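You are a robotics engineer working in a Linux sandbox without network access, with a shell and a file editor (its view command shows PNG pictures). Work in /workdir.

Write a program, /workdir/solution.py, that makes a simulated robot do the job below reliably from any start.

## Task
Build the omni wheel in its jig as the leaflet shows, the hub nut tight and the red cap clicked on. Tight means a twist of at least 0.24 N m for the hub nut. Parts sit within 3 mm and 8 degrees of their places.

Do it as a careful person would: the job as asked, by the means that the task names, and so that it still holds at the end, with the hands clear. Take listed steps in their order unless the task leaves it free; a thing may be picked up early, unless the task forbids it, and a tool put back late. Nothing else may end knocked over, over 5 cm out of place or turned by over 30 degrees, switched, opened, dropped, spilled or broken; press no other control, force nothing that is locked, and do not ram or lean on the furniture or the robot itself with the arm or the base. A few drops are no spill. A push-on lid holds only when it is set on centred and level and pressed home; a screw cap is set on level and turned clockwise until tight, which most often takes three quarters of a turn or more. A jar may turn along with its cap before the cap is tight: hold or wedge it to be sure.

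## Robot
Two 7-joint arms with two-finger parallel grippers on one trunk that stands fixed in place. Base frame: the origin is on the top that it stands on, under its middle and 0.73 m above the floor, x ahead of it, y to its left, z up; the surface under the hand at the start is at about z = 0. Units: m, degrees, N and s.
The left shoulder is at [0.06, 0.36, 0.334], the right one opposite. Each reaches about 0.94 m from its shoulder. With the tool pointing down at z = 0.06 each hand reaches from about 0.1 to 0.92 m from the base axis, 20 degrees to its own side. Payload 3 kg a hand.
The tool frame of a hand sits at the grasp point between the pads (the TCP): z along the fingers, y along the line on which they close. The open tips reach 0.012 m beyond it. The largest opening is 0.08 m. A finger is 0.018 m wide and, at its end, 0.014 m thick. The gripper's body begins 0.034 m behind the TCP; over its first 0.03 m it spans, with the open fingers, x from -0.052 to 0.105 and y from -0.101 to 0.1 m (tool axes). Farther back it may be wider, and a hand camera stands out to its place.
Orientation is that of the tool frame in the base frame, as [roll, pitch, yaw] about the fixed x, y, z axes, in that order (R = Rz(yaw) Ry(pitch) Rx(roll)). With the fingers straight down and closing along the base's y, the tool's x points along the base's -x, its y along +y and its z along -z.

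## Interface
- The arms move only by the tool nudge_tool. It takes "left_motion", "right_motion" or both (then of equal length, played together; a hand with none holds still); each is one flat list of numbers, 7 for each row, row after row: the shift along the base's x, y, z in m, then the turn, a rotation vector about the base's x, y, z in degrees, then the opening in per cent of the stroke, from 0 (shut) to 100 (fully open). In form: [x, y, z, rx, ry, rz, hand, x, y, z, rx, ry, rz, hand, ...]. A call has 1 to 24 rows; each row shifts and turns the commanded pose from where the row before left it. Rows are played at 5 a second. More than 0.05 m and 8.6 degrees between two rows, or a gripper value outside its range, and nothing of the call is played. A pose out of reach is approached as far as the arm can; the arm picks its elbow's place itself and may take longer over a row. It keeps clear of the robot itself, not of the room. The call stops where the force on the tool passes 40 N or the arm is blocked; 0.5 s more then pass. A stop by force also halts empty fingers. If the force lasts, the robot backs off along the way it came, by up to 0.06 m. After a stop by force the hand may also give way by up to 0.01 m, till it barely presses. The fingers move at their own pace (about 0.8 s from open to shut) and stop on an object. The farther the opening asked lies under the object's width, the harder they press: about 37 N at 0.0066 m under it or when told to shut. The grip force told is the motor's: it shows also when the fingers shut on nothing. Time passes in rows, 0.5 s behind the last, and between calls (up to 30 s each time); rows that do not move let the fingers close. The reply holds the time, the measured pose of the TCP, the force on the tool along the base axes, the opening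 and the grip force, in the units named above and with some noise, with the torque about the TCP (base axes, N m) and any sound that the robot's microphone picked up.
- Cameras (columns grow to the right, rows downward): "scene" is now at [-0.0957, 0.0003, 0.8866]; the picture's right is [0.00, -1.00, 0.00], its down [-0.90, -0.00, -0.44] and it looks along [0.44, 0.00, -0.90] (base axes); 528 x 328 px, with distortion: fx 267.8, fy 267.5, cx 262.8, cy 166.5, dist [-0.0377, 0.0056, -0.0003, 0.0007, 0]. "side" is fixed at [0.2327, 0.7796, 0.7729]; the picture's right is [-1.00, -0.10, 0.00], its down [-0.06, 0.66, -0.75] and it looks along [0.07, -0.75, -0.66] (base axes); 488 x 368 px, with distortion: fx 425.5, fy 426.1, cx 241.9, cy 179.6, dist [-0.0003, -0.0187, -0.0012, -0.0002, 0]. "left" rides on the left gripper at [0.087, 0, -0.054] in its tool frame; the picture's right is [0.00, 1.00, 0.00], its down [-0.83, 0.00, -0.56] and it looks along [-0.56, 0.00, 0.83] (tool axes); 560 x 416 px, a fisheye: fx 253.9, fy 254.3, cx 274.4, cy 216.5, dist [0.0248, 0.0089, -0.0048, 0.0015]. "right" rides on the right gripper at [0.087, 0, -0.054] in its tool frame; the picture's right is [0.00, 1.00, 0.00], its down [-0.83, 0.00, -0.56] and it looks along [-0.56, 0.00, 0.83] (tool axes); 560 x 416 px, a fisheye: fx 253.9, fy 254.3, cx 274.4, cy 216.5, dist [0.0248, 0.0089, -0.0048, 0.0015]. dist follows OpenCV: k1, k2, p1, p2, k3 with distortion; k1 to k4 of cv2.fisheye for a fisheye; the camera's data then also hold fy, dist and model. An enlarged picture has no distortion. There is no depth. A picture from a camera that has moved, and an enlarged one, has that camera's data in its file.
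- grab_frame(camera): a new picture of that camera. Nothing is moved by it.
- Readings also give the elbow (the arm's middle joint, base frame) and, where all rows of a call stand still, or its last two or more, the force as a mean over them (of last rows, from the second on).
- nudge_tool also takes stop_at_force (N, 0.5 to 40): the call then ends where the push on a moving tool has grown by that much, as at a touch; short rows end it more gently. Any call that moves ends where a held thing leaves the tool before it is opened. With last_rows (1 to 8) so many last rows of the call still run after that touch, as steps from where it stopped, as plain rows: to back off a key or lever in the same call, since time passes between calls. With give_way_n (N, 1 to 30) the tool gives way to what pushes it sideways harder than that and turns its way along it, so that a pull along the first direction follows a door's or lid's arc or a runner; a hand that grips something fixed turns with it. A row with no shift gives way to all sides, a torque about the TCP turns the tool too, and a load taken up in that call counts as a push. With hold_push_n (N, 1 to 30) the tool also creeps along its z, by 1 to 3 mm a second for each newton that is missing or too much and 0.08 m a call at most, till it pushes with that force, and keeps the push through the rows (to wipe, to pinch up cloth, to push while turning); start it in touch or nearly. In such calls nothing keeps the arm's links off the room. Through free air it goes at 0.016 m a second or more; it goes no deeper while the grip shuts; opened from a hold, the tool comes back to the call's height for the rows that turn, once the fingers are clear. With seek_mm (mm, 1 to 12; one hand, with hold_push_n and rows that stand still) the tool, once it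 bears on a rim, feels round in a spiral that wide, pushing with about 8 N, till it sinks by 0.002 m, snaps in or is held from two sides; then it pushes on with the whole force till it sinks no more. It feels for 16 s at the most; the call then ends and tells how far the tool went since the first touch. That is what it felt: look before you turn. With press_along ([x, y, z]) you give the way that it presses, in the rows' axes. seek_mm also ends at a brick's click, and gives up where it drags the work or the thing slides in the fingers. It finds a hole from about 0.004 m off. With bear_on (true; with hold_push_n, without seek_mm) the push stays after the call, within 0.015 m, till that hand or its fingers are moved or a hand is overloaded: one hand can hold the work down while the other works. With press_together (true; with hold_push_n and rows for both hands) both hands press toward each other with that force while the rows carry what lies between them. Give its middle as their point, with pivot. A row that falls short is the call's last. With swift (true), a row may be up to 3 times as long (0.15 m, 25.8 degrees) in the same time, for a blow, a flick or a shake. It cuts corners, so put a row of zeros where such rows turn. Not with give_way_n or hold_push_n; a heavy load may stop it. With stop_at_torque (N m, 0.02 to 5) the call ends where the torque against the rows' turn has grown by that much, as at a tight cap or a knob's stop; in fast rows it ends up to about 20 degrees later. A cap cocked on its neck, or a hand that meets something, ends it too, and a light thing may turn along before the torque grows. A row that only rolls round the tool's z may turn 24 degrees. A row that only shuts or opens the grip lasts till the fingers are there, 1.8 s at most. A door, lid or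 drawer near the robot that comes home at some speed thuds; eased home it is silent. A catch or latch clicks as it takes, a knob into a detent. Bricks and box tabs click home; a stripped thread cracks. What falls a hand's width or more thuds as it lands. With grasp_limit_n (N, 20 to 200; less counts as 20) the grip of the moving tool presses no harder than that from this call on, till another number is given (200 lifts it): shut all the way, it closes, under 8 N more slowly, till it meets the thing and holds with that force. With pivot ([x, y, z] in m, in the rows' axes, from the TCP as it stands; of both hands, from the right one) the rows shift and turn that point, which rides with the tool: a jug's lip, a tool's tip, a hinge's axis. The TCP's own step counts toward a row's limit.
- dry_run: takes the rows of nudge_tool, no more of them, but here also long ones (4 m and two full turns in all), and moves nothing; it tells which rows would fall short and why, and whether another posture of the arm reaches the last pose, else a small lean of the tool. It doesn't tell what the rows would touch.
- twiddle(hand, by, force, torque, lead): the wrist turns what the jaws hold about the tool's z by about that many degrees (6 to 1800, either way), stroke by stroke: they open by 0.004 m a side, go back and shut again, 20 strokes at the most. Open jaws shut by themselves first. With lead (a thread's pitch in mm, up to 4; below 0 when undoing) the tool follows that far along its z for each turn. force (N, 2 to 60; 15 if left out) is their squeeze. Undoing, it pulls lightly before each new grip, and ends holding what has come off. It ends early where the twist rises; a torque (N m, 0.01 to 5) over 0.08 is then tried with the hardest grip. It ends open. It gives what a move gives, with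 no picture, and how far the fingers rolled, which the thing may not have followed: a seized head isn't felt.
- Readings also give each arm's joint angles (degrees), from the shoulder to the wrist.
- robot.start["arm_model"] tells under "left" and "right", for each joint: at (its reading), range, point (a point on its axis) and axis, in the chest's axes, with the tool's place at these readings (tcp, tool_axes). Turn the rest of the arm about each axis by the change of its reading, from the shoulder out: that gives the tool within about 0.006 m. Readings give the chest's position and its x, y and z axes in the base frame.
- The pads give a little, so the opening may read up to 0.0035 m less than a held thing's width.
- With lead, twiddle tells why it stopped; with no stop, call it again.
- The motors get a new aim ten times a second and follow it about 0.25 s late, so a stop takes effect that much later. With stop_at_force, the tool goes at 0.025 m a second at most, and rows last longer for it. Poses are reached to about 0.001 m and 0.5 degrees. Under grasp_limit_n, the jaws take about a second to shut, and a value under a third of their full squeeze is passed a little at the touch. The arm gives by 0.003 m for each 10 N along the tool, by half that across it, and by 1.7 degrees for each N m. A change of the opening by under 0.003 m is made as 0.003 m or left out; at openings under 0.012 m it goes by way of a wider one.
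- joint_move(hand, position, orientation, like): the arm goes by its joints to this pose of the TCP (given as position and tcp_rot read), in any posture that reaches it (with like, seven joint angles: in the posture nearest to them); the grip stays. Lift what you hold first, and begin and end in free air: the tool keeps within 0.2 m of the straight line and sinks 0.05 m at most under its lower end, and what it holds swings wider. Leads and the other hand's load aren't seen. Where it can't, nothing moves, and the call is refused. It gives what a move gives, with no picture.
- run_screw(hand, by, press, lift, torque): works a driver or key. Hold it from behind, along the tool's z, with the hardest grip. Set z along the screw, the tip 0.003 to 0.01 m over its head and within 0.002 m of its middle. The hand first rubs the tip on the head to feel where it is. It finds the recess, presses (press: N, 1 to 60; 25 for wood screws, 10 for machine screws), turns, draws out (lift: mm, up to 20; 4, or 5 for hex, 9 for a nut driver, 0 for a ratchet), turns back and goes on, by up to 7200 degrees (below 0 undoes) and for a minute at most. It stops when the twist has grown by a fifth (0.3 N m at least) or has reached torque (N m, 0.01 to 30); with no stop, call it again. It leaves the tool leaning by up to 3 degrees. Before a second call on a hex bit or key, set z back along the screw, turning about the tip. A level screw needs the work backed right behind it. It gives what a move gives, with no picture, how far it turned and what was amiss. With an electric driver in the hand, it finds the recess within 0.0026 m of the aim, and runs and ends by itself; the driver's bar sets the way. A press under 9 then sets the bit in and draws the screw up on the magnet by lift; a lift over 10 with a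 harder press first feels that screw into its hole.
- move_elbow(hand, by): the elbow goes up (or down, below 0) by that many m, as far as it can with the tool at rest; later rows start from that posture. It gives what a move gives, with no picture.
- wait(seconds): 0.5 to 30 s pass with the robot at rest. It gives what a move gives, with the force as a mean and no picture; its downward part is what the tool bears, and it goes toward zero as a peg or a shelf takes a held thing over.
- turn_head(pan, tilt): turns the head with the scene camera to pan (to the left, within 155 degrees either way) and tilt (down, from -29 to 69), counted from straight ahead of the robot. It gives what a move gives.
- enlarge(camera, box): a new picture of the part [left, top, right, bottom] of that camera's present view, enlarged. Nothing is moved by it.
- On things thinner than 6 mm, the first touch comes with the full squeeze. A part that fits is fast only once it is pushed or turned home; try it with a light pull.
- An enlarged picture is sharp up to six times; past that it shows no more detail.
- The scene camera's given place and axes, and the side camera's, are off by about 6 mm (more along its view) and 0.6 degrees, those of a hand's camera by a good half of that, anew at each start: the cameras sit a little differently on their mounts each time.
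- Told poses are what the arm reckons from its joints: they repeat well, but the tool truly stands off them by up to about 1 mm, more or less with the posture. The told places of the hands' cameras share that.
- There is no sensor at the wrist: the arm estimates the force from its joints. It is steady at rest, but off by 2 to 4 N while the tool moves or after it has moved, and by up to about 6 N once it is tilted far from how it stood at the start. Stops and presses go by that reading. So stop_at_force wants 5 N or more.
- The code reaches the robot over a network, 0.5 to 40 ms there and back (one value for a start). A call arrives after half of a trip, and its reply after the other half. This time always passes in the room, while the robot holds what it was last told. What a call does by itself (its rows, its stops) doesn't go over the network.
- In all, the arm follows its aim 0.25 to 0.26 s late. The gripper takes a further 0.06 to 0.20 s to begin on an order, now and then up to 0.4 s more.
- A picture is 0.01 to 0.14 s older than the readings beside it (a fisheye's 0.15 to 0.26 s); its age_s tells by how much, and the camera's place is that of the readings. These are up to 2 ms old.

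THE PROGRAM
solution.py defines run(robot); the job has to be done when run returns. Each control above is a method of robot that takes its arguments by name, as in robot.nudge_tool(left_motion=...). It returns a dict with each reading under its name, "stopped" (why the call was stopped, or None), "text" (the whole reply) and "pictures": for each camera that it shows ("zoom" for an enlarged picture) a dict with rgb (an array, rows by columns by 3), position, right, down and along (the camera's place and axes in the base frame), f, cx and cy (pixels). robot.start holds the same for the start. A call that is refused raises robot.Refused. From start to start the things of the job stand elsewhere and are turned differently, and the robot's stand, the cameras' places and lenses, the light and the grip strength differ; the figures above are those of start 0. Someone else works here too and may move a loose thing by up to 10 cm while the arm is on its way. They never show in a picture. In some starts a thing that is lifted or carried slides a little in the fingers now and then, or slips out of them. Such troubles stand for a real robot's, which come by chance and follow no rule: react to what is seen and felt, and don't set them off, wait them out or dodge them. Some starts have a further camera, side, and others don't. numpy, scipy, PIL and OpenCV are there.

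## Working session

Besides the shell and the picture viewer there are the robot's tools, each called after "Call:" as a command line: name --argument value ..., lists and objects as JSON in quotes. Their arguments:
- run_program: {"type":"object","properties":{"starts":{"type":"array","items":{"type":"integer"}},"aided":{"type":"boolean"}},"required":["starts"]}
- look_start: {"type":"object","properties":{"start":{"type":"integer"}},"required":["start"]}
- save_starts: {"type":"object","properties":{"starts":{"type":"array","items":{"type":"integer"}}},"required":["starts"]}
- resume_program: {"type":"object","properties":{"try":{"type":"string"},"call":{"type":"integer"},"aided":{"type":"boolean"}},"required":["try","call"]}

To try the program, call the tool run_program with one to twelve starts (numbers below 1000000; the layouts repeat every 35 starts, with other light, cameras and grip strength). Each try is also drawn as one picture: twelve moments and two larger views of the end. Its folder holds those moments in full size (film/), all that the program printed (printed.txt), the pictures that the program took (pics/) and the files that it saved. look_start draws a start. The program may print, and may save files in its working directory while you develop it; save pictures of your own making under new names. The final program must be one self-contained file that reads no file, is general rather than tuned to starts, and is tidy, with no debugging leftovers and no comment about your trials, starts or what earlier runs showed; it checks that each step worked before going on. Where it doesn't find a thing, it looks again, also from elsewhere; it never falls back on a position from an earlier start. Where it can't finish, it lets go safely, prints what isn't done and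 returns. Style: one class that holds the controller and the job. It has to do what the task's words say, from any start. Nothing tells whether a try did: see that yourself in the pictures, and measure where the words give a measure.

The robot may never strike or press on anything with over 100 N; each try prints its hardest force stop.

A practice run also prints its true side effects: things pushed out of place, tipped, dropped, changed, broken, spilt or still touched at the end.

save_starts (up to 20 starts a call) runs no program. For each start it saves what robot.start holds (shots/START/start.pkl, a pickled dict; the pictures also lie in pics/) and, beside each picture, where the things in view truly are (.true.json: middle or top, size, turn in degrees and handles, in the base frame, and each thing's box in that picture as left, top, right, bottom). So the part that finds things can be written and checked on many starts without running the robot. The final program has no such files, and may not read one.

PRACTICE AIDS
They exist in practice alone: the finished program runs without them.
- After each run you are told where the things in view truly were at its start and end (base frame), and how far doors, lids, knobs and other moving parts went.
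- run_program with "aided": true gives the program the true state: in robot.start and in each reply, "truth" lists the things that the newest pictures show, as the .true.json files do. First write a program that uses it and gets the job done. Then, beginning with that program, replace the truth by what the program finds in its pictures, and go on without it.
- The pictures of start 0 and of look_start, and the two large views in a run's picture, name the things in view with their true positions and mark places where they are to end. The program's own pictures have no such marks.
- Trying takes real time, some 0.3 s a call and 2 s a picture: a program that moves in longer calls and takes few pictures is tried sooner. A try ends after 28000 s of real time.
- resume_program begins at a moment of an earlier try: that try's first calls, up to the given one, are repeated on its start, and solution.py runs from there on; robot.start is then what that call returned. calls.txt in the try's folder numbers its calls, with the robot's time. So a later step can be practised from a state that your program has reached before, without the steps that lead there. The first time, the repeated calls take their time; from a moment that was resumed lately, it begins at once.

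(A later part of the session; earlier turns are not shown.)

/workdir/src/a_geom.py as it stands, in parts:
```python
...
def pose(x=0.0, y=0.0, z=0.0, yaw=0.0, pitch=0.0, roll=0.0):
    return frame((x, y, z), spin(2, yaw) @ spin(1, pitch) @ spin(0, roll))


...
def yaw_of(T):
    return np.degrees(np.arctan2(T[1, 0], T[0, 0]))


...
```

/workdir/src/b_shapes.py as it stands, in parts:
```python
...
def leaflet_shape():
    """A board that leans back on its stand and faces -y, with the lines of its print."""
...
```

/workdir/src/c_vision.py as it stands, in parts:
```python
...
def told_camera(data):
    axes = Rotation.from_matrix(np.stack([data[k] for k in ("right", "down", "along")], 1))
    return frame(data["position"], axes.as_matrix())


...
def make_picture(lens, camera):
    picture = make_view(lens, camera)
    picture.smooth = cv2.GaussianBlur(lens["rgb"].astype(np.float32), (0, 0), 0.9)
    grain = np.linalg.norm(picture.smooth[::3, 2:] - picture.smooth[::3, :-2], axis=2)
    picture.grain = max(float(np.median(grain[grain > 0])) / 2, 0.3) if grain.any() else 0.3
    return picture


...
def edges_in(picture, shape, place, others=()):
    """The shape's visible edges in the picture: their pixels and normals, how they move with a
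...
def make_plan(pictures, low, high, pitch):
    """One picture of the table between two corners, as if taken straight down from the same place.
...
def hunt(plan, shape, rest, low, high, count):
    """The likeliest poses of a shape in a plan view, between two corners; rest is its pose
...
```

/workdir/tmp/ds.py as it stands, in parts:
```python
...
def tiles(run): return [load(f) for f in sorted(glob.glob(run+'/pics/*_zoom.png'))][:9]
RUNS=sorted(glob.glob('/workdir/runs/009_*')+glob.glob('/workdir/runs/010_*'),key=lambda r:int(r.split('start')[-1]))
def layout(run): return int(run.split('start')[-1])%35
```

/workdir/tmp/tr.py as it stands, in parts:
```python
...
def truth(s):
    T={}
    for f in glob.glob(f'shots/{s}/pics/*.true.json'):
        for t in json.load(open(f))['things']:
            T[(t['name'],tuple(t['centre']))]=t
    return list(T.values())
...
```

```bash
cd /workdir && cat dev/lib.py tmp/ds.py tmp/h4.py tmp/tr.py tmp/geo4.py tmp/mm.py dev/e4.py dev/e3.py; cat shots/0/*scene*.true.json | head -80; ls shots/0
```

```text
import numpy as np, cv2, pickle
from scipy.spatial.transform import Rotation as Rot
def Rz(a): return Rot.from_euler('z',a,degrees=True).as_matrix()
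def Ry(a): return Rot.from_euler('y',a,degrees=True).as_matrix()
def Rx(a): return Rot.from_euler('x',a,degrees=True).as_matrix()
DOWN=np.diag([-1.,1,-1])
def project(c,P):
    P=np.atleast_2d(P)-np.array(c['position'])
    X=np.stack([P@np.array(c[k]) for k in('right','down','along')],-1)
    fy=c.get('fy',c['f']); m=c.get('model')
    if m=='fisheye':
        r=np.hypot(X[...,0],X[...,1])+1e-12; t=np.arctan2(r,X[...,2]); k=c['dist']
        td=t*(1+k[0]*t**2+k[1]*t**4+k[2]*t**6+k[3]*t**8); x=X[...,0]/r*td; y=X[...,1]/r*td
    else:
        x=X[...,0]/X[...,2]; y=X[...,1]/X[...,2]
        if m=='radial':
            k=c['dist']; r2=x*x+y*y; s=1+k[0]*r2+k[1]*r2**2+k[4]*r2**3
            x,y=x*s+2*k[2]*x*y+k[3]*(r2+2*x*x), y*s+k[2]*(r2+2*y*y)+2*k[3]*x*y
    return np.stack([c['f']*x+c['cx'],fy*y+c['cy']],-1)
class Dev:
    def __init__(s,robot):
        s.r=robot; s.st=robot.start; s.log=[]; s.open={'left':100,'right':100}
        s.cams={k:{a:b for a,b in v.items() if a!='rgb'} for k,v in robot.start['pictures'].items()}
    def pose(s,h): return np.array(s.st[h+'_position']),Rot.from_euler('xyz',s.st[h+'_tcp_rot'],degrees=True).as_matrix()
    def rows(s,h,rows,**k):
        s.st=s.r.nudge_tool(**{h+'_motion':[float(x) for x in np.ravel(rows)]},**k); return s.st
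    def go(s,h,p,R=None,op=None,step=0.04,**k):
        p0,R0=s.pose(h)
        if R is None: R=R0
        if op is not None: s.open[h]=op
        d=np.array(p)-p0; w=Rot.from_matrix(R@R0.T).as_rotvec(degrees=True)
        n=int(max(np.linalg.norm(d)/step,np.linalg.norm(w)/8)+1)
        rows=[[*(d/n),*(w/n),s.open[h]]]*n
        for i in range(0,n,24):
            s.rows(h,rows[i:i+24],**k)
            if s.st['stopped']: print('STOP',s.st['stopped']); break
        p1,R1=s.pose(h)
        print(h,'go',np.round(p,4),'err',np.round((p1-p)*1e3,1),round(Rot.from_matrix(R@R1.T).magnitude()*57.3,2),'F',s.st[h+'_force'],'q',s.st[h+'_joint angles'],'t',s.st['time'])
    def handcam(s,h):
        p,R=s.pose(h); c=dict(s.cams.get(h) or dict(f=253.9,fy=254.3,cx=274.4,cy=216.5,dist=[0.0248, 0.0089, -0.0048, 0.0015],model='fisheye'))
        c.update(position=p+R@[0.087,0,-0.054],right=R@[0,1,0],down=R@[-0.828,0,-0.561],along=R@[-0.561,0,0.828]); return c
    def zoom(s,cam,P,rad,tag=''):
        c=s.handcam(cam) if cam in('left','right') else s.cams[cam]
        d=np.array(P)-c['position']; d/=np.linalg.norm(d); a=np.cross(d,c['down']); a/=np.linalg.norm(a); b=np.cross(d,a)
        uv=project(c,np.array([P+rad*v for v in(a,-a,b,-b)]))
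        W,H={'scene':(528,328),'side':(488,368)}.get(cam,(560,416))
        box=[int(max(0,uv[:,0].min())),int(max(0,uv[:,1].min())),int(min(W,uv[:,0].max())),int(min(H,uv[:,1].max()))]
        z=s.r.enlarge(camera=cam,box=box)['pictures']['zoom']
        s.log.append(dict(tag=tag,cam=cam,pic=z,box=box,st={k:v for k,v in s.st.items() if k!='pictures'}))
        return z
    def grab(s,cam,tag=''):
        z=s.r.grab_frame(camera=cam)['pictures'][cam]
        s.log.append(dict(tag=tag,cam=cam,pic=z,st={k:v for k,v in s.st.items() if k!='pictures'}))
        return z
    def save(s): pickle.dump(s.log,open('log.pkl','wb'))
import glob,json,cv2,numpy as np,sys,pickle
sys.path.insert(0,'/workdir/tmp')
from tr import truth
def load(f):
    d=json.load(open(f[:-4]+'.json')); d['rgb']=cv2.imread(f)[:,:,::-1].copy(); return d
def tiles(run): return [load(f) for f in sorted(glob.glob(run+'/pics/*_zoom.png'))][:9]
RUNS=sorted(glob.glob('/workdir/runs/009_*')+glob.glob('/workdir/runs/010_*'),key=lambda r:int(r.split('start')[-1]))
def layout(run): return int(run.split('start')[-1])%35
exec(open('tmp/ds.py').read())
for f in 'a_geom b_shapes c_vision d_arm'.split(): exec(open(f'src/{f}.py').read())
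import time
full=joined([(rack_shape(),pose())]+[(roller_shape(),pose(x,y,.02)) for x in(-.078,-.026,.026,.078) for y in(-.038,.038)],180)
K={'leaf':(leaflet_shape(),0,'wheel leaflet'),'jig':(jig_shape(),0,None),'rack':(full,0,None),'hub':(hub_shape(),0,'wheel hub'),'bcar':(plate_shape(0,False),0,'roller carrier'),'ycov':(plate_shape(45,True),0,'carrier cover'),'nut':(nut_shape(),0,'hub nut'),'cap':(cap_shape(),0,'hub cap')}
for r in RUNS:
    P=[make_picture(d,told_camera(d)) for d in tiles(r)]
    V=make_plan(P,(-.1,-.75),(1.1,.8),.00125); T=truth(layout(r)); o=r[-7:]
    for n,(s,z,tn) in K.items():
        if len(sys.argv)>1 and n not in sys.argv: continue
        t=time.time(); F=hunt(V,s,pose(z=z),(-.05,-.65),(.85,.7),5)
        X=np.array([t['centre'][:2] for t in T if t['name']==tn]).reshape(-1,2)
        if n=='rack': X=np.mean([t['centre'][:2] for t in T if t['name']=='wheel roller'],0)[None]
        o+=f' |{n} '+' '.join('%2.0f%s%s'%(100*f.score,'*' if len(X) and np.linalg.norm(X-f.pose[:2,3],axis=1).min()<.03 else '',colour_at(V,s,f.pose)[0]) for f in F[:4 if n[0] in 'by' else 2])
    print(o)
import json,glob,pickle,numpy as np
def truth(s):
    T={}
    for f in glob.glob(f'shots/{s}/pics/*.true.json'):
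        for t in json.load(open(f))['things']:
            T[(t['name'],tuple(t['centre']))]=t
    return list(T.values())
if __name__=='__main__':
  for s in range(35):
    T=truth(s); d=pickle.load(open(f'shots/{s}/start.pkl','rb'))
    o=f'{s:2d} '
    for n in ['wheel hub','roller carrier','carrier cover','hub nut','hub cap','wheel leaflet']:
        for t in T:
            if t['name']==n: o+=f"{n.split()[1][:4]}({t['centre'][0]:.2f},{t['centre'][1]:.2f},{t['yaw']:.0f}) "
    R=[t for t in T if t['name']=='wheel roller']
    c=np.mean([t['centre'] for t in R],0)
    o+=f"R{len(R)}({c[0]:.2f},{c[1]:.2f},{R[0]['yaw']:.0f})"
    oth=set(t['name'] for t in T)-{'wheel hub','roller carrier','carrier cover','hub nut','hub cap','wheel leaflet','wheel roller'}
    print(o,oth or '')
    #print('    ',d['left_position'],d['right_position'],d['chest position'],d['head pan, tilt'], d['left_tcp_rot'], d['right_tcp_rot'])
import sys,pickle; sys.path.insert(0,'tmp')
exec(open('src/a_geom.py').read()); exec(open('src/c_vision.py').read())
import geo2; from geo2 import L5,L6,V,seg,arc,sq,four,visible
class Dim:
    def __init__(s,fn,x): s.fn,s.x=fn,x
    def outline(s,eye):
        E,v=s.fn(s.x,eye*1e3); return E[v,:3]*1e-3,E[v,3:]
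def draw(s,sc=1.3,gain=1.4):
    im=cv2.resize(np.clip(s.picture.rgb[:,:,::-1]*gain,0,255).astype(np.uint8),None,fx=sc,fy=sc)
    for p in s.edges()[0]: cv2.circle(im,tuple(np.round((p+.5)*sc-.5).astype(int)),1,(0,255,0),-1)
    return im
def dims(S,fn,x,free,sig=spread(9,9,9,1,1,9),n=3):
    # shared dimensions, own pose in each view
    for it in range(n):
        data=[]
        for s in S:
            s.shape=Dim(fn,x); s.refine(sig)
            eye=carry(inverse(s.pose),s.picture.camera[:3,3])*1e3; E,v=fn(x,eye); px=s.picture.project(carry(s.pose,E[:,:3]*1e-3)); v=v&s.picture.shows(px)
            p,nn,J=s.edges(); o,st=s.steps(p,nn,6); w=st*np.exp(-.5*(o/(2.5 if it==0 else 1.2))**2); b=w.argmax(1); r=np.arange(len(p))
            D=np.stack([((s.picture.project(carry(s.pose,fn({**x,k:x[k]+.01},eye)[0][v,:3]*1e-3))-p)*nn).sum(1)/.01 for k in free],1)
            data.append((J,D,o[r,b],w[r,b]))
        m=len(free); N=m+6*len(S); H=np.zeros((N,N)); g=np.zeros(N)
        for i,(J,D,o,w) in enumerate(data):
            A=np.zeros((len(o),N)); A[:,:m]=D; A[:,m+6*i:m+6*i+6]=J; H+=A.T*w@A; g+=A.T*w@o
        H+=np.diag(np.r_[np.ones(m)*.5,np.tile(4/np.maximum(sig,1e-6)**2,len(S))]); d=np.linalg.solve(H,g)
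        x={**x,**{k:x[k]+e for k,e in zip(free,d)}}
        for i,s in enumerate(S): s.pose=twisted(s.pose,d[m+6*i:m+6*i+6])
    for s in S: s.shape=Dim(fn,x); s.refine(sig)
    print({k:round(float(x[k]),2) for k in free},[round(float(s.score),2) for s in S]); return x
def show(S):
    for s in S: print('   ',(s.pose[:3,3]*1e3).round(2),Rotation.from_matrix(s.pose[:3,:3]).as_euler('xyz',degrees=True).round(2))
def handeye(S,fixz):
    def res(p):
        J=pose(*p[6:9],p[9]); r=[p[:6]/spread(3,3,3,.4,.4,.4),[(p[8])/(1e-5 if fixz else .01)]]
        for s in S:
            d=twist_between(twisted(s.picture.told,p[:6])@inverse(s.picture.camera)@s.pose,J)
            C=np.linalg.inv(s.information)+np.diag(spread(.2,.2,.2,.05,.05,.05)**2); r.append(np.linalg.cholesky(np.linalg.inv(C)).T@d)
        return np.concatenate(r)
    r=least_squares(res,np.r_[np.zeros(6),S[0].pose[:3,3],0],x_scale='jac'); print('mount',(r.x[:6]/spread(1,1,1,1,1,1)).round(2),'jig',(r.x[6:9]*1e3).round(2),r.x[9].round(2),'chi',r.fun[7:].reshape(-1,6).round(1).tolist()); return r.x[:6]
if __name__=='__main__':
    x=dict(h=70,t=16,p=18.6,s=60,sr=4,sz=1.5); M={}
    for nm,L in(('left',L5),('right',L6)):
        S=[Sighting(Dim(geo2.jig,x),Picture(v,np.zeros(6)),pose(.3294,0,0)).search(spread(6,6,6,0,0,1.5)).refine(spread(3,3,3,1,1,1)) for v in V(L,'jig')]
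        dims(S,geo2.jig,x,['p','s','sr','sz']); show(S); M[nm]=handeye(S,nm=='left')
    pickle.dump(M,open('tmp/mount.pkl','wb'))
    cv2.imwrite('tmp/a.png',np.hstack([draw(s) for s in S[3:5]]))
import sys,cv2,numpy as np
# usage: mm.py out ncols scale files...
out=sys.argv[1]; nc=int(sys.argv[2]); sc=float(sys.argv[3]); fs=sys.argv[4:]
ims=[cv2.imread(f) for f in fs]
h=max(i.shape[0] for i in ims); w=max(i.shape[1] for i in ims)
o=[]
for f,i in zip(fs,ims):
    c=np.zeros((h,w,3),np.uint8); c[:i.shape[0],:i.shape[1]]=i
    c=cv2.resize(c,None,fx=sc,fy=sc,interpolation=cv2.INTER_AREA if sc<1 else cv2.INTER_CUBIC)
    cv2.putText(c,f.split('/')[-1][:-4],(3,12),0,0.4,(0,255,0),1); o.append(c)
while len(o)%nc: o.append(o[0]*0)
cv2.imwrite(out,np.vstack([np.hstack(o[i:i+nc]) for i in range(0,len(o),nc)]))
def run(robot):
    d=Dev(robot); A=np.array; h='right'
    d.go('left',[0.40,0.36,0.3]); d.go('right',[0.38,-0.05,0.25])
    cmd=A([0.33,0,0.12]); jm(d,h,cmd,Rz(30)@DOWN,A([52,7,1,148,0,25,23.]))
    def mv(rows,**k):
        nonlocal cmd
        rows=np.atleast_2d(A(rows,float))*1e-3; cmd=cmd+rows.sum(0); d.rows(h,[[*r,0,0,0,100] for r in rows],**k); return err()
    def err():
        p,R=d.pose(h); return ' '.join('%4.1f'%x for x in (p-cmd)*1e3)+' /'+' '.join('%4.1f'%x for x in Rot.from_matrix(R@(Rz(30)@DOWN).T).as_rotvec(degrees=True))
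    for ax in range(3):
        print('A',ax,' | '.join(mv(np.eye(3)[ax]*.3)[:14] for k in range(10)))
    print('B'); 
    for k in range(5): print(mv([0,0,10]),'|',mv([0,0,-10]))
    print('B slow')
    for k in range(5): print(mv([0,0,10]),'|',mv([[0,0,-1]]*10))
    print('B 3mm')
    for k in range(5): print(mv([0,0,3]),'|',mv([0,0,-3]))
    print('C')
    for k in range(10): print(mv([0,0,-1],stop_at_force=8))
    print('D')
    for k in range(6):
        mv(np.random.randn(3)*5); v=A([1,1,1.]); print(mv([v*2,-v*3.5,v*2.5,-v*1.6,v*.9,-v*.3]),'|',mv([[0,0,0]]*10))
    print('E')
    for k in range(6):
        cmd=cmd+np.random.randn(3)*.002; q=A(d.st[h+'_joint angles']); t=d.st['time']
        d.st=robot.joint_move(hand=h,position=[float(x) for x in cmd],orientation=[float(x) for x in Rot.from_matrix(Rz(30)@DOWN).as_euler('xyz',degrees=True)],like=[float(x) for x in q]); print(err(),d.st['time']-t)
    print('F')
    for k in range(6): print(mv([0,0,5]),'|',mv([0,0,-5],give_way_n=5),d.st['time'])
    print(d.st['text'][-300:])
import pickle
def run(robot):
    d=Dev(robot); A=np.array
    M={'left':spread(.94,-2.8,-.59,-.27,.06,-.03),'right':spread(.02,.53,6.2,-.12,-.08,.28)}
    def tcp(h): p,R=d.pose(h); return frame(p,R)
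    def wait(t=.5): d.st=robot.wait(seconds=t)
    def fmt(T): return (T[:3,3]*1e3).round(2).tolist(),Rotation.from_matrix(T[:3,:3]).as_euler('xyz',degrees=True).round(2).tolist()
    def look(h,shape,T,sp,sg,tag):
        z=d.zoom(h,carry(T,shape.middle),shape.radius*1.15+.008,tag); s=Sighting(shape,Picture(z,M[h]),T).search(sp).refine(sg)
        print('  ',tag,fmt(s.pose),round(s.score,2)); d.log[-1]['pose']=s.pose; return s.pose
    d.go('left',[0.40,0.36,0.3]); d.go('right',[0.38,-0.05,0.25])
    # the mast
    d.go('right',[0.30,-0.05,0.2],Rz(170)@DOWN@Ry(-15)); d.grab('right','mast')
    d.go('right',[0.33,-0.05,0.12],Rz(90)@DOWN); wait()
    for k in range(6):
        d.rows('right',[[.0003,0,0,0,0,0,100]]); a=d.pose('right')[0]; wait(); print('small',d.st['time'],a,d.pose('right'),end='\n') if 0 else print('small',d.st['time'],a,d.pose('right')[0],d.st['right_tcp_rot'])
    for k in range(6):
        d.rows('right',[[-.0003,0,0,0,0,.2,100]]); print('small-',d.st['time'],d.pose('right')[0],d.st['right_tcp_rot'])
    for k in range(3):
        d.rows('right',[[0,0,0,0,0,0,100]]); print('zero',d.st['time'],d.pose('right')[0],d.st['right_tcp_rot'])
    for x in (.16,.14,.12,.10,.08,.06):
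        p=d.pose('right')[0]; print(x,robot.dry_run(right_motion=[0,0,.03-p[2]+.0,0,0,0,100,x-p[0],0-p[1],0,0,0,0,100])['text'])
    # roller, by its end faces
    Rl=roller_shape(); T=pose(.237,-.117,.02,-61.4)
    G=pose(yaw=180)@frame([0,0,0],DOWN)
    up=T@frame([0,0,.06],np.eye(3))@G
    d.go('right',up[:3,3],up[:3,:3],op=60); wait()
    T=look('right',Rl,T,spread(4,4,0,0,0,3),spread(4,4,.3,.1,.1,3),'roller')
    g=T@frame([0,0,.0035+.012],np.eye(3))@G
    d.go('right',g[:3,3]+[0,0,.012],g[:3,:3]); d.go('right',g[:3,3],g[:3,:3],stop_at_force=6); wait(); print(d.st['text'])
    d.grab('right','open'); d.zoom('right',g[:3,3],.045,'open')
    d.rows('right',[[0,0,0,0,0,0,0]],grasp_limit_n=25); d.open['right']=0; print(d.st['text'])
    held=inverse(tcp('right'))@T; print('held exp',fmt(held))
    d.go('right',g[:3,3]+[0,0,.05]); wait(); print('gap',d.st['right_finger_gap'],d.st['right_gripper_force'])
    H=look('right',Rl,tcp('right')@held,spread(3,2,3,0,0,2),spread(3,3,3,1,.01,2),'held'); print('held',fmt(inverse(tcp('right'))@H))
    d.go('right',g[:3,3]+[0,0,.012]); d.go('right',g[:3,3]-[0,0,.004],stop_at_force=6); print(d.st['text']); wait(); print(d.st['right_position'],d.st['right_force'],g[:3,3])
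    d.rows('right',[[0,0,0,0,0,0,58]]); d.open['right']=58; print(d.st['right_finger_gap'],d.st['time'])
    d.go('right',g[:3,3]+[0,0,.06]); wait()
    look('right',Rl,T,spread(4,4,0,0,0,3),spread(4,4,.3,.1,.1,3),'roller')
    d.save()
pics
start.pklcat: 'shots/0/*scene*.true.json': No such file or directory
```

View /workdir/start0/pics/000_scene.png

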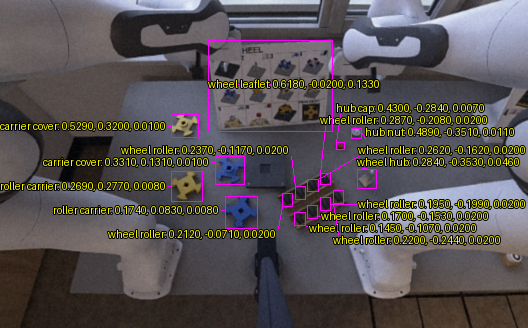

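View /workdir/tmp/m0.png

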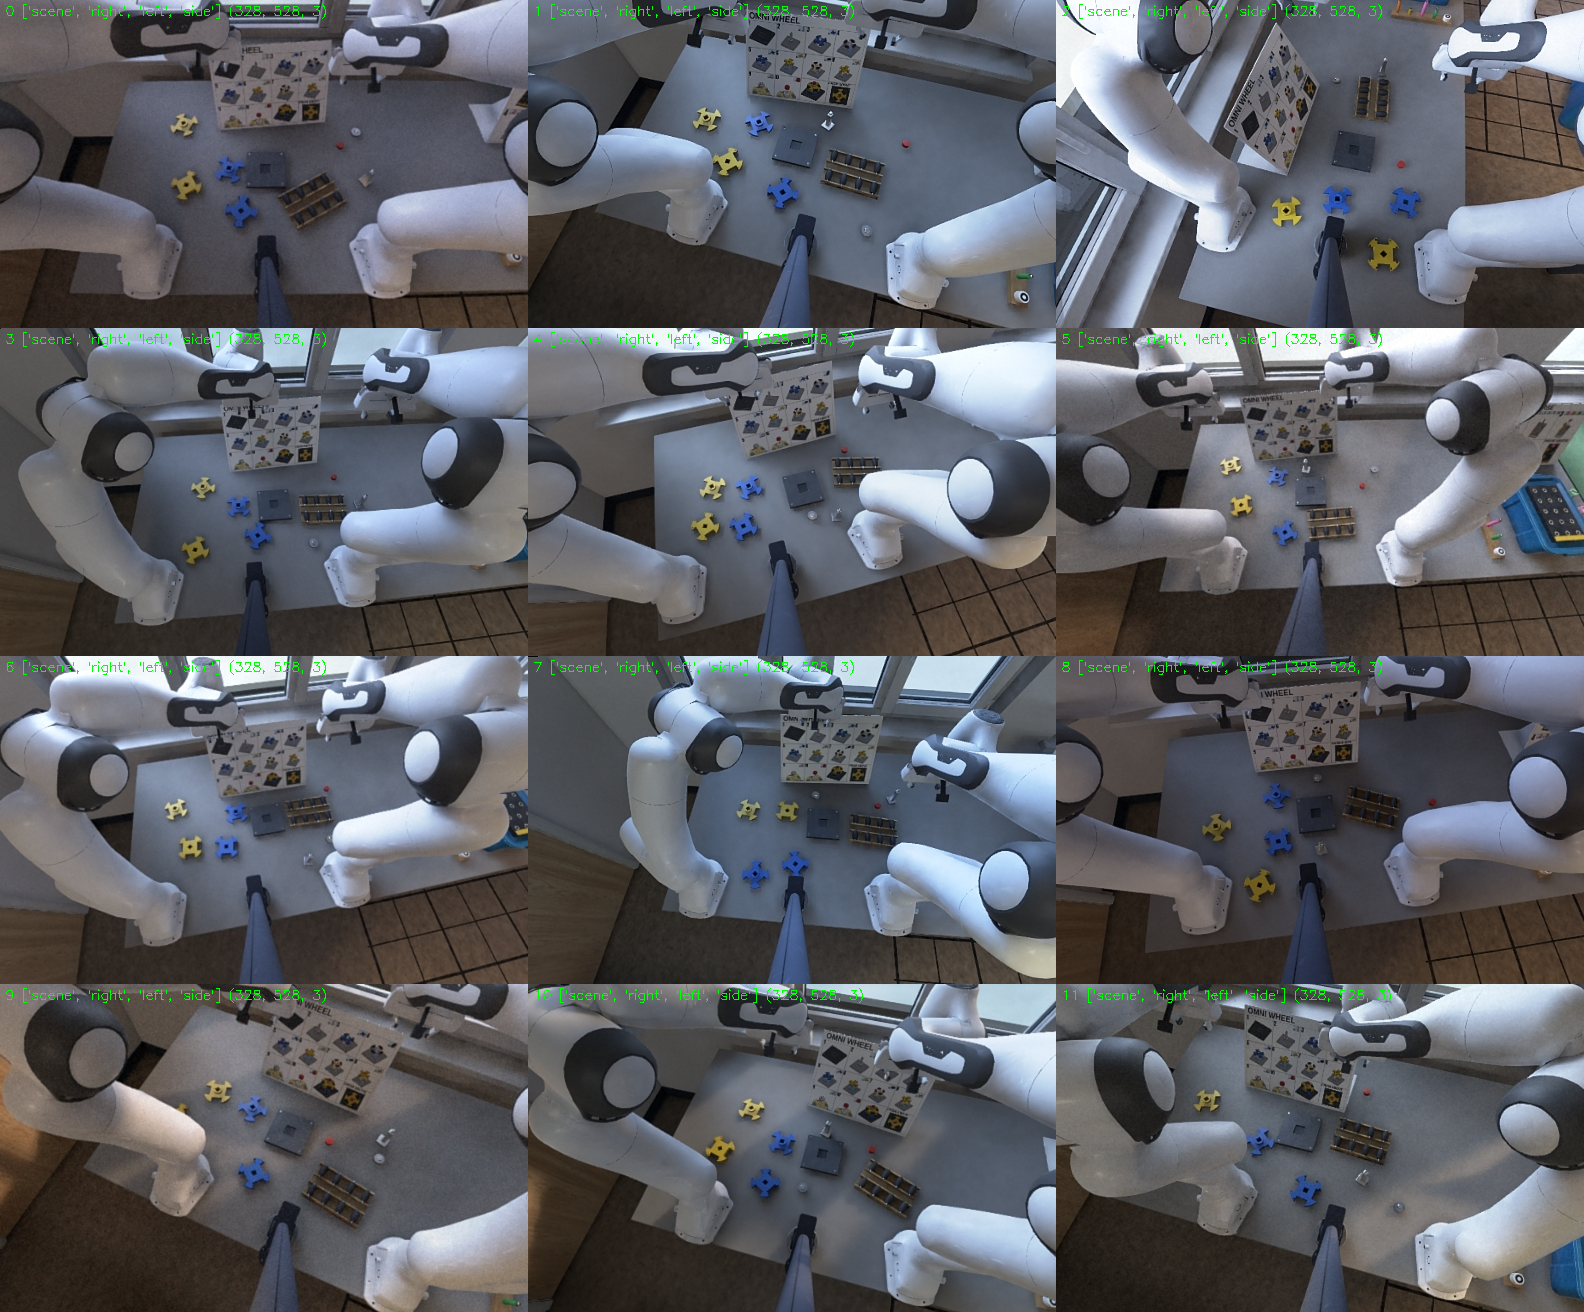

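```bash
cd /workdir && python3 tmp/tr.py; cat shots/0/pics/000_scene.true.json | head -c 1500; cat > tmp/h5.py <<'EOF'
exec(open('tmp/ds.py').read())
for f in 'a_geom b_shapes c_vision d_arm'.split(): exec(open(f'src/{f}.py').read())
ims=[]
S=leaflet_shape()
for r in [RUNS[0],RUNS[1],RUNS[3],RUNS[6]]:
    P=[make_picture(d,told_camera(d)) for d in tiles(r)]
    V=make_plan(P,(-.1,-.75),(1.1,.8),.00125); T=truth(layout(r))
    t=[t for t in T if t['name']=='wheel leaflet'][0]
    im=np.clip(V.lens['rgb'][:,:,::-1]*1.3,0,255).astype(np.uint8).copy()
    pl=pose(*t['centre'][:2],0,t['yaw'])
    for p in edges_in(V,S,pl)[0]: cv2.circle(im,tuple(p.astype(int)),2,(0,255,0),-1)
    for f in hunt(V,S,pose(),(-.05,-.65),(.85,.7),3)[:1]:
        print(f.score,f.pose[:2,3],yaw_of(f.pose),t['centre'],t['yaw'])
        for p in edges_in(V,S,f.pose)[0]: cv2.circle(im,tuple(p.astype(int)),2,(0,0,255),-1)
    ims.append(cv2.resize(im,None,fx=.5,fy=.5,interpolation=cv2.INTER_AREA))
cv2.imwrite('tmp/a.png',np.hstack(ims))
EOF
python3 tmp/h5.py
```

```text
 0 hub(0.28,-0.35,-147) carr(0.17,0.08,-142) carr(0.27,0.28,-58) cove(0.33,0.13,-104) cove(0.53,0.32,-109) nut(0.49,-0.35,-76) cap(0.43,-0.28,52) leaf(0.62,-0.02,-85) R8(0.22,-0.16,-61) 
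 1 hub(0.45,0.01,-115) carr(0.15,0.10,-43) carr(0.21,0.32,136) cove(0.39,0.26,-55) cove(0.35,0.46,1) nut(0.09,-0.20,-52) cap(0.45,-0.29,114) leaf(0.62,0.15,-84) R8(0.28,-0.12,-93) 
 2 hub(0.74,-0.07,-75) carr(0.19,-0.22,-7) carr(0.01,-0.17,8) cove(0.15,0.01,-173) cove(0.08,0.16,18) nut(0.66,0.10,17) cap(0.33,-0.20,176) leaf(0.42,0.28,-4) R8(0.60,-0.06,4) 
 3 hub(0.30,-0.47,101) carr(0.20,-0.02,-151) carr(0.16,0.23,-154) cove(0.34,0.05,-1) cove(0.44,0.21,127) nut(0.15,-0.24,6) cap(0.45,-0.39,-10) leaf(0.63,-0.12,-87) R8(0.29,-0.31,-93) 
 4 hub(0.13,-0.24,166) carr(0.18,0.11,-166) carr(0.22,0.25,24) cove(0.34,0.06,-168) cove(0.38,0.21,152) nut(0.16,-0.15,-156) cap(0.41,-0.38,-91) R8(0.30,-0.39,-103) {'roller holder'}
 5 hub(0.45,0.02,-12) carr(0.14,0.11,28) carr(0.27,0.31,12) cove(0.42,0.16,166) cove(0.48,0.39,108) nut(0.44,-0.32,115) cap(0.35,-0.24,115) leaf(0.62,0.07,-85) R8(0.17,-0.09,-87) 
 6 hub(0.11,-0.23,-14) carr(0.23,0.09,83) carr(0.26,0.24,87) cove(0.39,0.03,-89) cove(0.46,0.30,12) nut(0.19,-0.35,-88) cap(0.44,-0.41,-4) leaf(0.58,-0.11,-90) R8(0.33,-0.29,-91) 
 7 hub(0.48,-0.41,-72) carr(0.14,0.01,54) carr(0.38,0.06,176) cove(0.09,0.16,50) cove(0.37,0.24,169) nut(0.47,-0.06,-44) cap(0.44,-0.35,120) leaf(0.65,-0.10,-87) R8(0.31,-0.32,-95) 
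 8 hub(0.14,-0.05,13) carr(0.19,0.10,-174) carr(0.04,0.17,24) cove(0.37,0.09,140) cove(0.27,0.32,-128) nut(0.43,-0.07,-150) cap(0.27,-0.50,-43) leaf(0.59,-0.04,-90) R8(0.28,-0.26,-113) 
 9 hub(0.43,-0.22,-108) carr(0.14,0.15,139) carr(0.22,0.50,135) cove(0.36,0.26,146) cove(0.38,0.41,-162) nut(0.36,-0.22,29) cap(0.35,-0.04,-112) leaf(0.61,0.09,-93) R8(0.18,-0.13,-100) 
10 hub(0.43,0.00,73) carr(0.17,0.18,60) carr(0.26,0.39,76) cove(0.34,0.16,-1) cove(0.46,0.33,-95) nut(0.18,0.04,175) cap(0.40,-0.18,33) leaf(0.61,-0.11,-97) R8(0.26,-0.25,-111) 
11 hub(0.21,-0.06,-22) carr(0.12,0.11,-99) carr(0.13,0.48,94) cove(0.25,0.33,-40) cove(0.37,0.59,104) nut(0.14,-0.20,7) cap(0.57,-0.01,76) leaf(0.56,0.26,-93) R8(0.35,-0.03,-94) 
12 hub(0.40,0.24,-155) carr(0.02,0.50,66) carr(0.28,0.57,87) cove(0.31,0.40,-169) cove(0.44,0.59,-14) nut(0.29,-0.14,43) cap(0.40,-0.06,21) leaf(0.56,0.27,-93) R8(0.17,0.04,-79) 
13 hub(0.41,-0.50,-132) carr(0.40,0.05,57) carr(0.24,0.27,26) cove(0.16,-0.07,169) cove(0.53,0.20,88) nut(0.45,-0.14,-171) cap(0.52,-0.48,175) leaf(0.62,-0.15,-83) R8(0.35,-0.30,-94) 
14 hub(0.55,0.10,-133) carr(0.26,-0.17,164) carr(0.07,-0.12,173) cove(0.44,-0.16,109) cove(0.26,0.08,93) nut(0.55,-0.19,172) cap(0.71,0.02,177) leaf(0.54,0.27,-3) R8(0.70,-0.11,0) 
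15 hub(0.44,-0.27,-124) carr(0.17,0.05,121) carr(0.21,0.26,137) cove(0.37,0.18,113) cove(0.52,0.31,102) nut(0.49,-0.05,-115) cap(0.52,-0.26,32) leaf(0.64,-0.01,-93) R8(0.28,-0.21,-67) 
16 hub(0.46,-0.26,80) carr(0.14,-0.06,33) carr(0.21,0.12,-129) cove(0.41,0.10,28) cove(0.61,0.16,-130) nut(0.18,-0.21,-44) cap(0.44,-0.20,96) leaf(0.62,-0.17,-91) R8(0.30,-0.33,-90) 
17 hub(0.15,-0.26,-34) carr(0.14,0.09,16) carr(0.24,0.29,-3) cove(0.40,0.27,169) cove(0.37,0.46,-28) nut(0.45,-0.09,105) cap(0.17,-0.08,73) leaf(0.62,0.04,-98) R8(0.30,-0.10,-95) 
18 hub(0.43,-0.16,-55) carr(0.18,0.04,-100) carr(0.24,0.40,-152) cove(0.32,0.25,-42) cove(0.49,0.22,12) nut(0.35,0.10,-177) cap(0.33,-0.39,26) leaf(0.61,-0.10,-97) R8(0.30,-0.19,-92) 
19 hub(0.20,-0.04,-26) carr(0.17,0.14,-104) carr(0.29,0.32,-57) cove(0.38,0.16,116) cove(0.53,0.24,-93) nut(0.44,-0.30,149) cap(0.28,-0.41,-173) leaf(0.62,-0.10,-96) R8(0.25,-0.25,-97) 
20 hub(0.45,-0.10,93) carr(0.17,0.14,-61) carr(0.22,0.41,2) cove(0.33,0.26,14) cove(0.38,0.48,-22) nut(0.42,-0.18,-87) cap(0.57,-0.17,-145) leaf(0.61,0.11,-86) R8(0.23,-0.14,-114) 
21 hub(0.45,0.04,-118) carr(0.10,0.12,43) carr(0.19,0.30,-94) cove(0.33,0.16,89) cove(0.48,0.28,21) nut(0.40,-0.14,75) cap(0.46,-0.04,117) leaf(0.60,-0.07,-93) R8(0.24,-0.22,-90) 
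22 hub(0.52,-0.46,128) carr(0.11,-0.16,-73) carr(0.13,0.17,114) cove(0.30,0.06,-86) cove(0.44,0.19,-67) cap(0.23,-0.41,-141) leaf(0.61,-0.16,-85) R8(0.35,-0.35,-80) {'roller holder'}
23 hub(0.17,0.10,94) carr(0.28,0.32,5) carr(0.28,0.48,84) cove(0.42,0.25,-95) cove(0.49,0.51,-16) nut(0.39,-0.08,89) cap(0.51,-0.19,106) leaf(0.61,0.15,-91) R8(0.23,-0.16,-114) 
24 hub(0.44,-0.13,-2) carr(0.16,0.07,83) carr(0.15,0.23,-166) cove(0.39,0.17,128) cove(0.44,0.33,138) nut(0.17,-0.05,133) cap(0.27,-0.10,-129) leaf(0.61,-0.10,-82) R8(0.23,-0.26,-80) 
25 hub(0.07,-0.20,-78) carr(0.09,0.15,-10) carr(0.22,0.35,-18) cove(0.33,0.20,76) cove(0.38,0.38,-105) nut(0.41,0.06,107) cap(0.25,-0.34,-31) leaf(0.57,0.02,-88) R8(0.28,-0.17,-93) 
26 hub(0.57,-0.14,-163) carr(0.19,0.05,83) carr(0.24,0.26,142) cove(0.41,0.26,-152) cove(0.34,0.42,-161) nut(0.31,-0.30,92) cap(0.41,-0.15,-106) leaf(0.62,0.16,-83) R8(0.22,-0.15,-87) 
27 hub(0.14,-0.08,-153) carr(0.24,0.06,7) carr(0.25,0.29,-25) cove(0.39,0.07,-66) cove(0.49,0.29,129) nut(0.47,-0.17,-91) cap(0.50,-0.43,-86) leaf(0.65,-0.11,-89) R8(0.35,-0.37,-104) 
28 hub(0.45,-0.20,25) carr(0.14,0.12,-99) carr(0.20,0.44,87) cove(0.31,0.28,-55) cove(0.45,0.42,2) nut(0.18,0.03,-89) cap(0.23,0.02,-93) leaf(0.58,0.09,-83) R8(0.27,-0.16,-63) 
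29 hub(0.41,-0.03,168) carr(0.17,0.10,-61) carr(0.22,0.37,51) cove(0.36,0.19,-75) cove(0.38,0.35,175) nut(0.18,-0.10,19) cap(0.29,-0.12,149) R8(0.29,-0.27,-96) {'second right window handle'}
30 hub(0.36,-0.06,94) carr(0.06,0.14,143) carr(0.28,0.47,130) cove(0.30,0.24,115) cove(0.47,0.38,123) nut(0.17,0.13,96) cap(0.32,-0.35,-117) leaf(0.57,-0.01,-98) R8(0.24,-0.19,-83) 
31 hub(0.47,0.11,-100) carr(0.26,-0.24,68) carr(0.10,-0.19,90) cove(0.47,-0.20,-12) cove(0.13,-0.02,10) nut(0.70,0.10,74) cap(0.53,0.10,-68) leaf(0.45,0.27,-4) R8(0.67,-0.06,-9) 
32 hub(0.10,-0.21,-134) carr(0.29,0.37,14) carr(0.27,0.52,168) cove(0.10,0.13,-45) cove(0.43,0.43,-70) nut(0.12,-0.05,170) cap(0.31,-0.22,-77) leaf(0.55,0.04,-101) R8(0.29,-0.07,-100) 
33 hub(0.53,-0.24,95) carr(0.12,0.01,-180) carr(0.22,0.30,38) cove(0.38,0.18,-90) cove(0.43,0.35,72) nut(0.43,0.08,-177) cap(0.41,-0.12,16) R8(0.24,-0.18,-109) {'second left window handle'}
34 hub(0.45,0.07,96) carr(0.12,0.14,94) carr(0.24,0.35,124) cove(0.40,0.23,-88) cove(0.41,0.38,-28) nut(0.21,0.11,8) cap(0.36,-0.32,83) leaf(0.61,-0.04,-91) R8(0.22,-0.22,-113) 
{"time_s": 0.0, "things": [{"name": "wheel hub", "centre": [0.284, -0.353, 0.046], "size": [0.036, 0.036, 0.092], "yaw": -147.0, "tilt": 0, "foot_top_z": [0.0, 0.092], "box": [357, 169, 376, 188]}, {"name": "roller carrier", "centre": [0.174, 0.083, 0.008], "size": [0.098, 0.098, 0.016], "yaw": -142.0, "tilt": 0, "foot_top_z": [0.0, 0.016], "box": [225, 196, 257, 228]}, {"name": "wheel roller", "centre": [0.145, -0.107, 0.02], "size": [0.024, 0.022, 0.049], "yaw": -61.0, "tilt": 90, "foot_top_z": [0.007, 0.033], "box": [294, 212, 305, 225]}, {"name": "wheel roller", "centre": [0.17, -0.153, 0.02], "size": [0.024, 0.022, 0.049], "yaw": -61.0, "tilt": 90, "foot_top_z": [0.007, 0.033], "box":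 [307, 205, 317, 218]}, {"name": "wheel roller", "centre": [0.195, -0.199, 0.02], "size": [0.024, 0.022, 0.049], "yaw": -61.0, "tilt": 90, "foot_top_z": [0.007, 0.033], "box": [320, 197, 330, 210]}, {"name": "wheel roller", "centre": [0.22, -0.244, 0.02], "size": [0.024, 0.022, 0.049], "yaw": -61.0, "tilt": 90, "foot_top_z": [0.007, 0.033], "box": [333, 190, 343, 203]}, {"name": "carrier cover", "centre": [0.331, 0.131, 0.01], "size": [0.098, 0.098, 0.02], "yaw": -104.0, "tilt": 0, "foot_top_z": [0.0, 0.021], "box": [215, 156, 244, 184]}, {"name": "roller carrier", "centre": [0.269, 0.277, 0.008], "size": [0.098, 0.098, 0.016], "yaw": -58.0, "tilt": 0, "foot_top_z": [0.0, 0.016], "box": [171, 171, 202, 201]}, {"name": "wheel roller", "centre": [0.212, -0.071, 0.02], "size": [0.024, 0.022, 0.0.689512912060829 [0.5551179  0.20214335] 90.50515426438608 [0.618, -0.02, 0.133] -85.0
0.7718016361144912 [0.54989897 0.37946666] 176.13467879738243 [0.422, 0.278, 0.133] -4.0Traceback (most recent call last):
  File "/workdir/tmp/h5.py", line 8, in <module>
    t=[t for t in T if t['name']=='wheel leaflet'][0]
      ~~~~~~~~~~~~~~~~~~~~~~~~~~~~~~~~~~~~~~~~~~~~^^^
IndexError: list index out of range
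```

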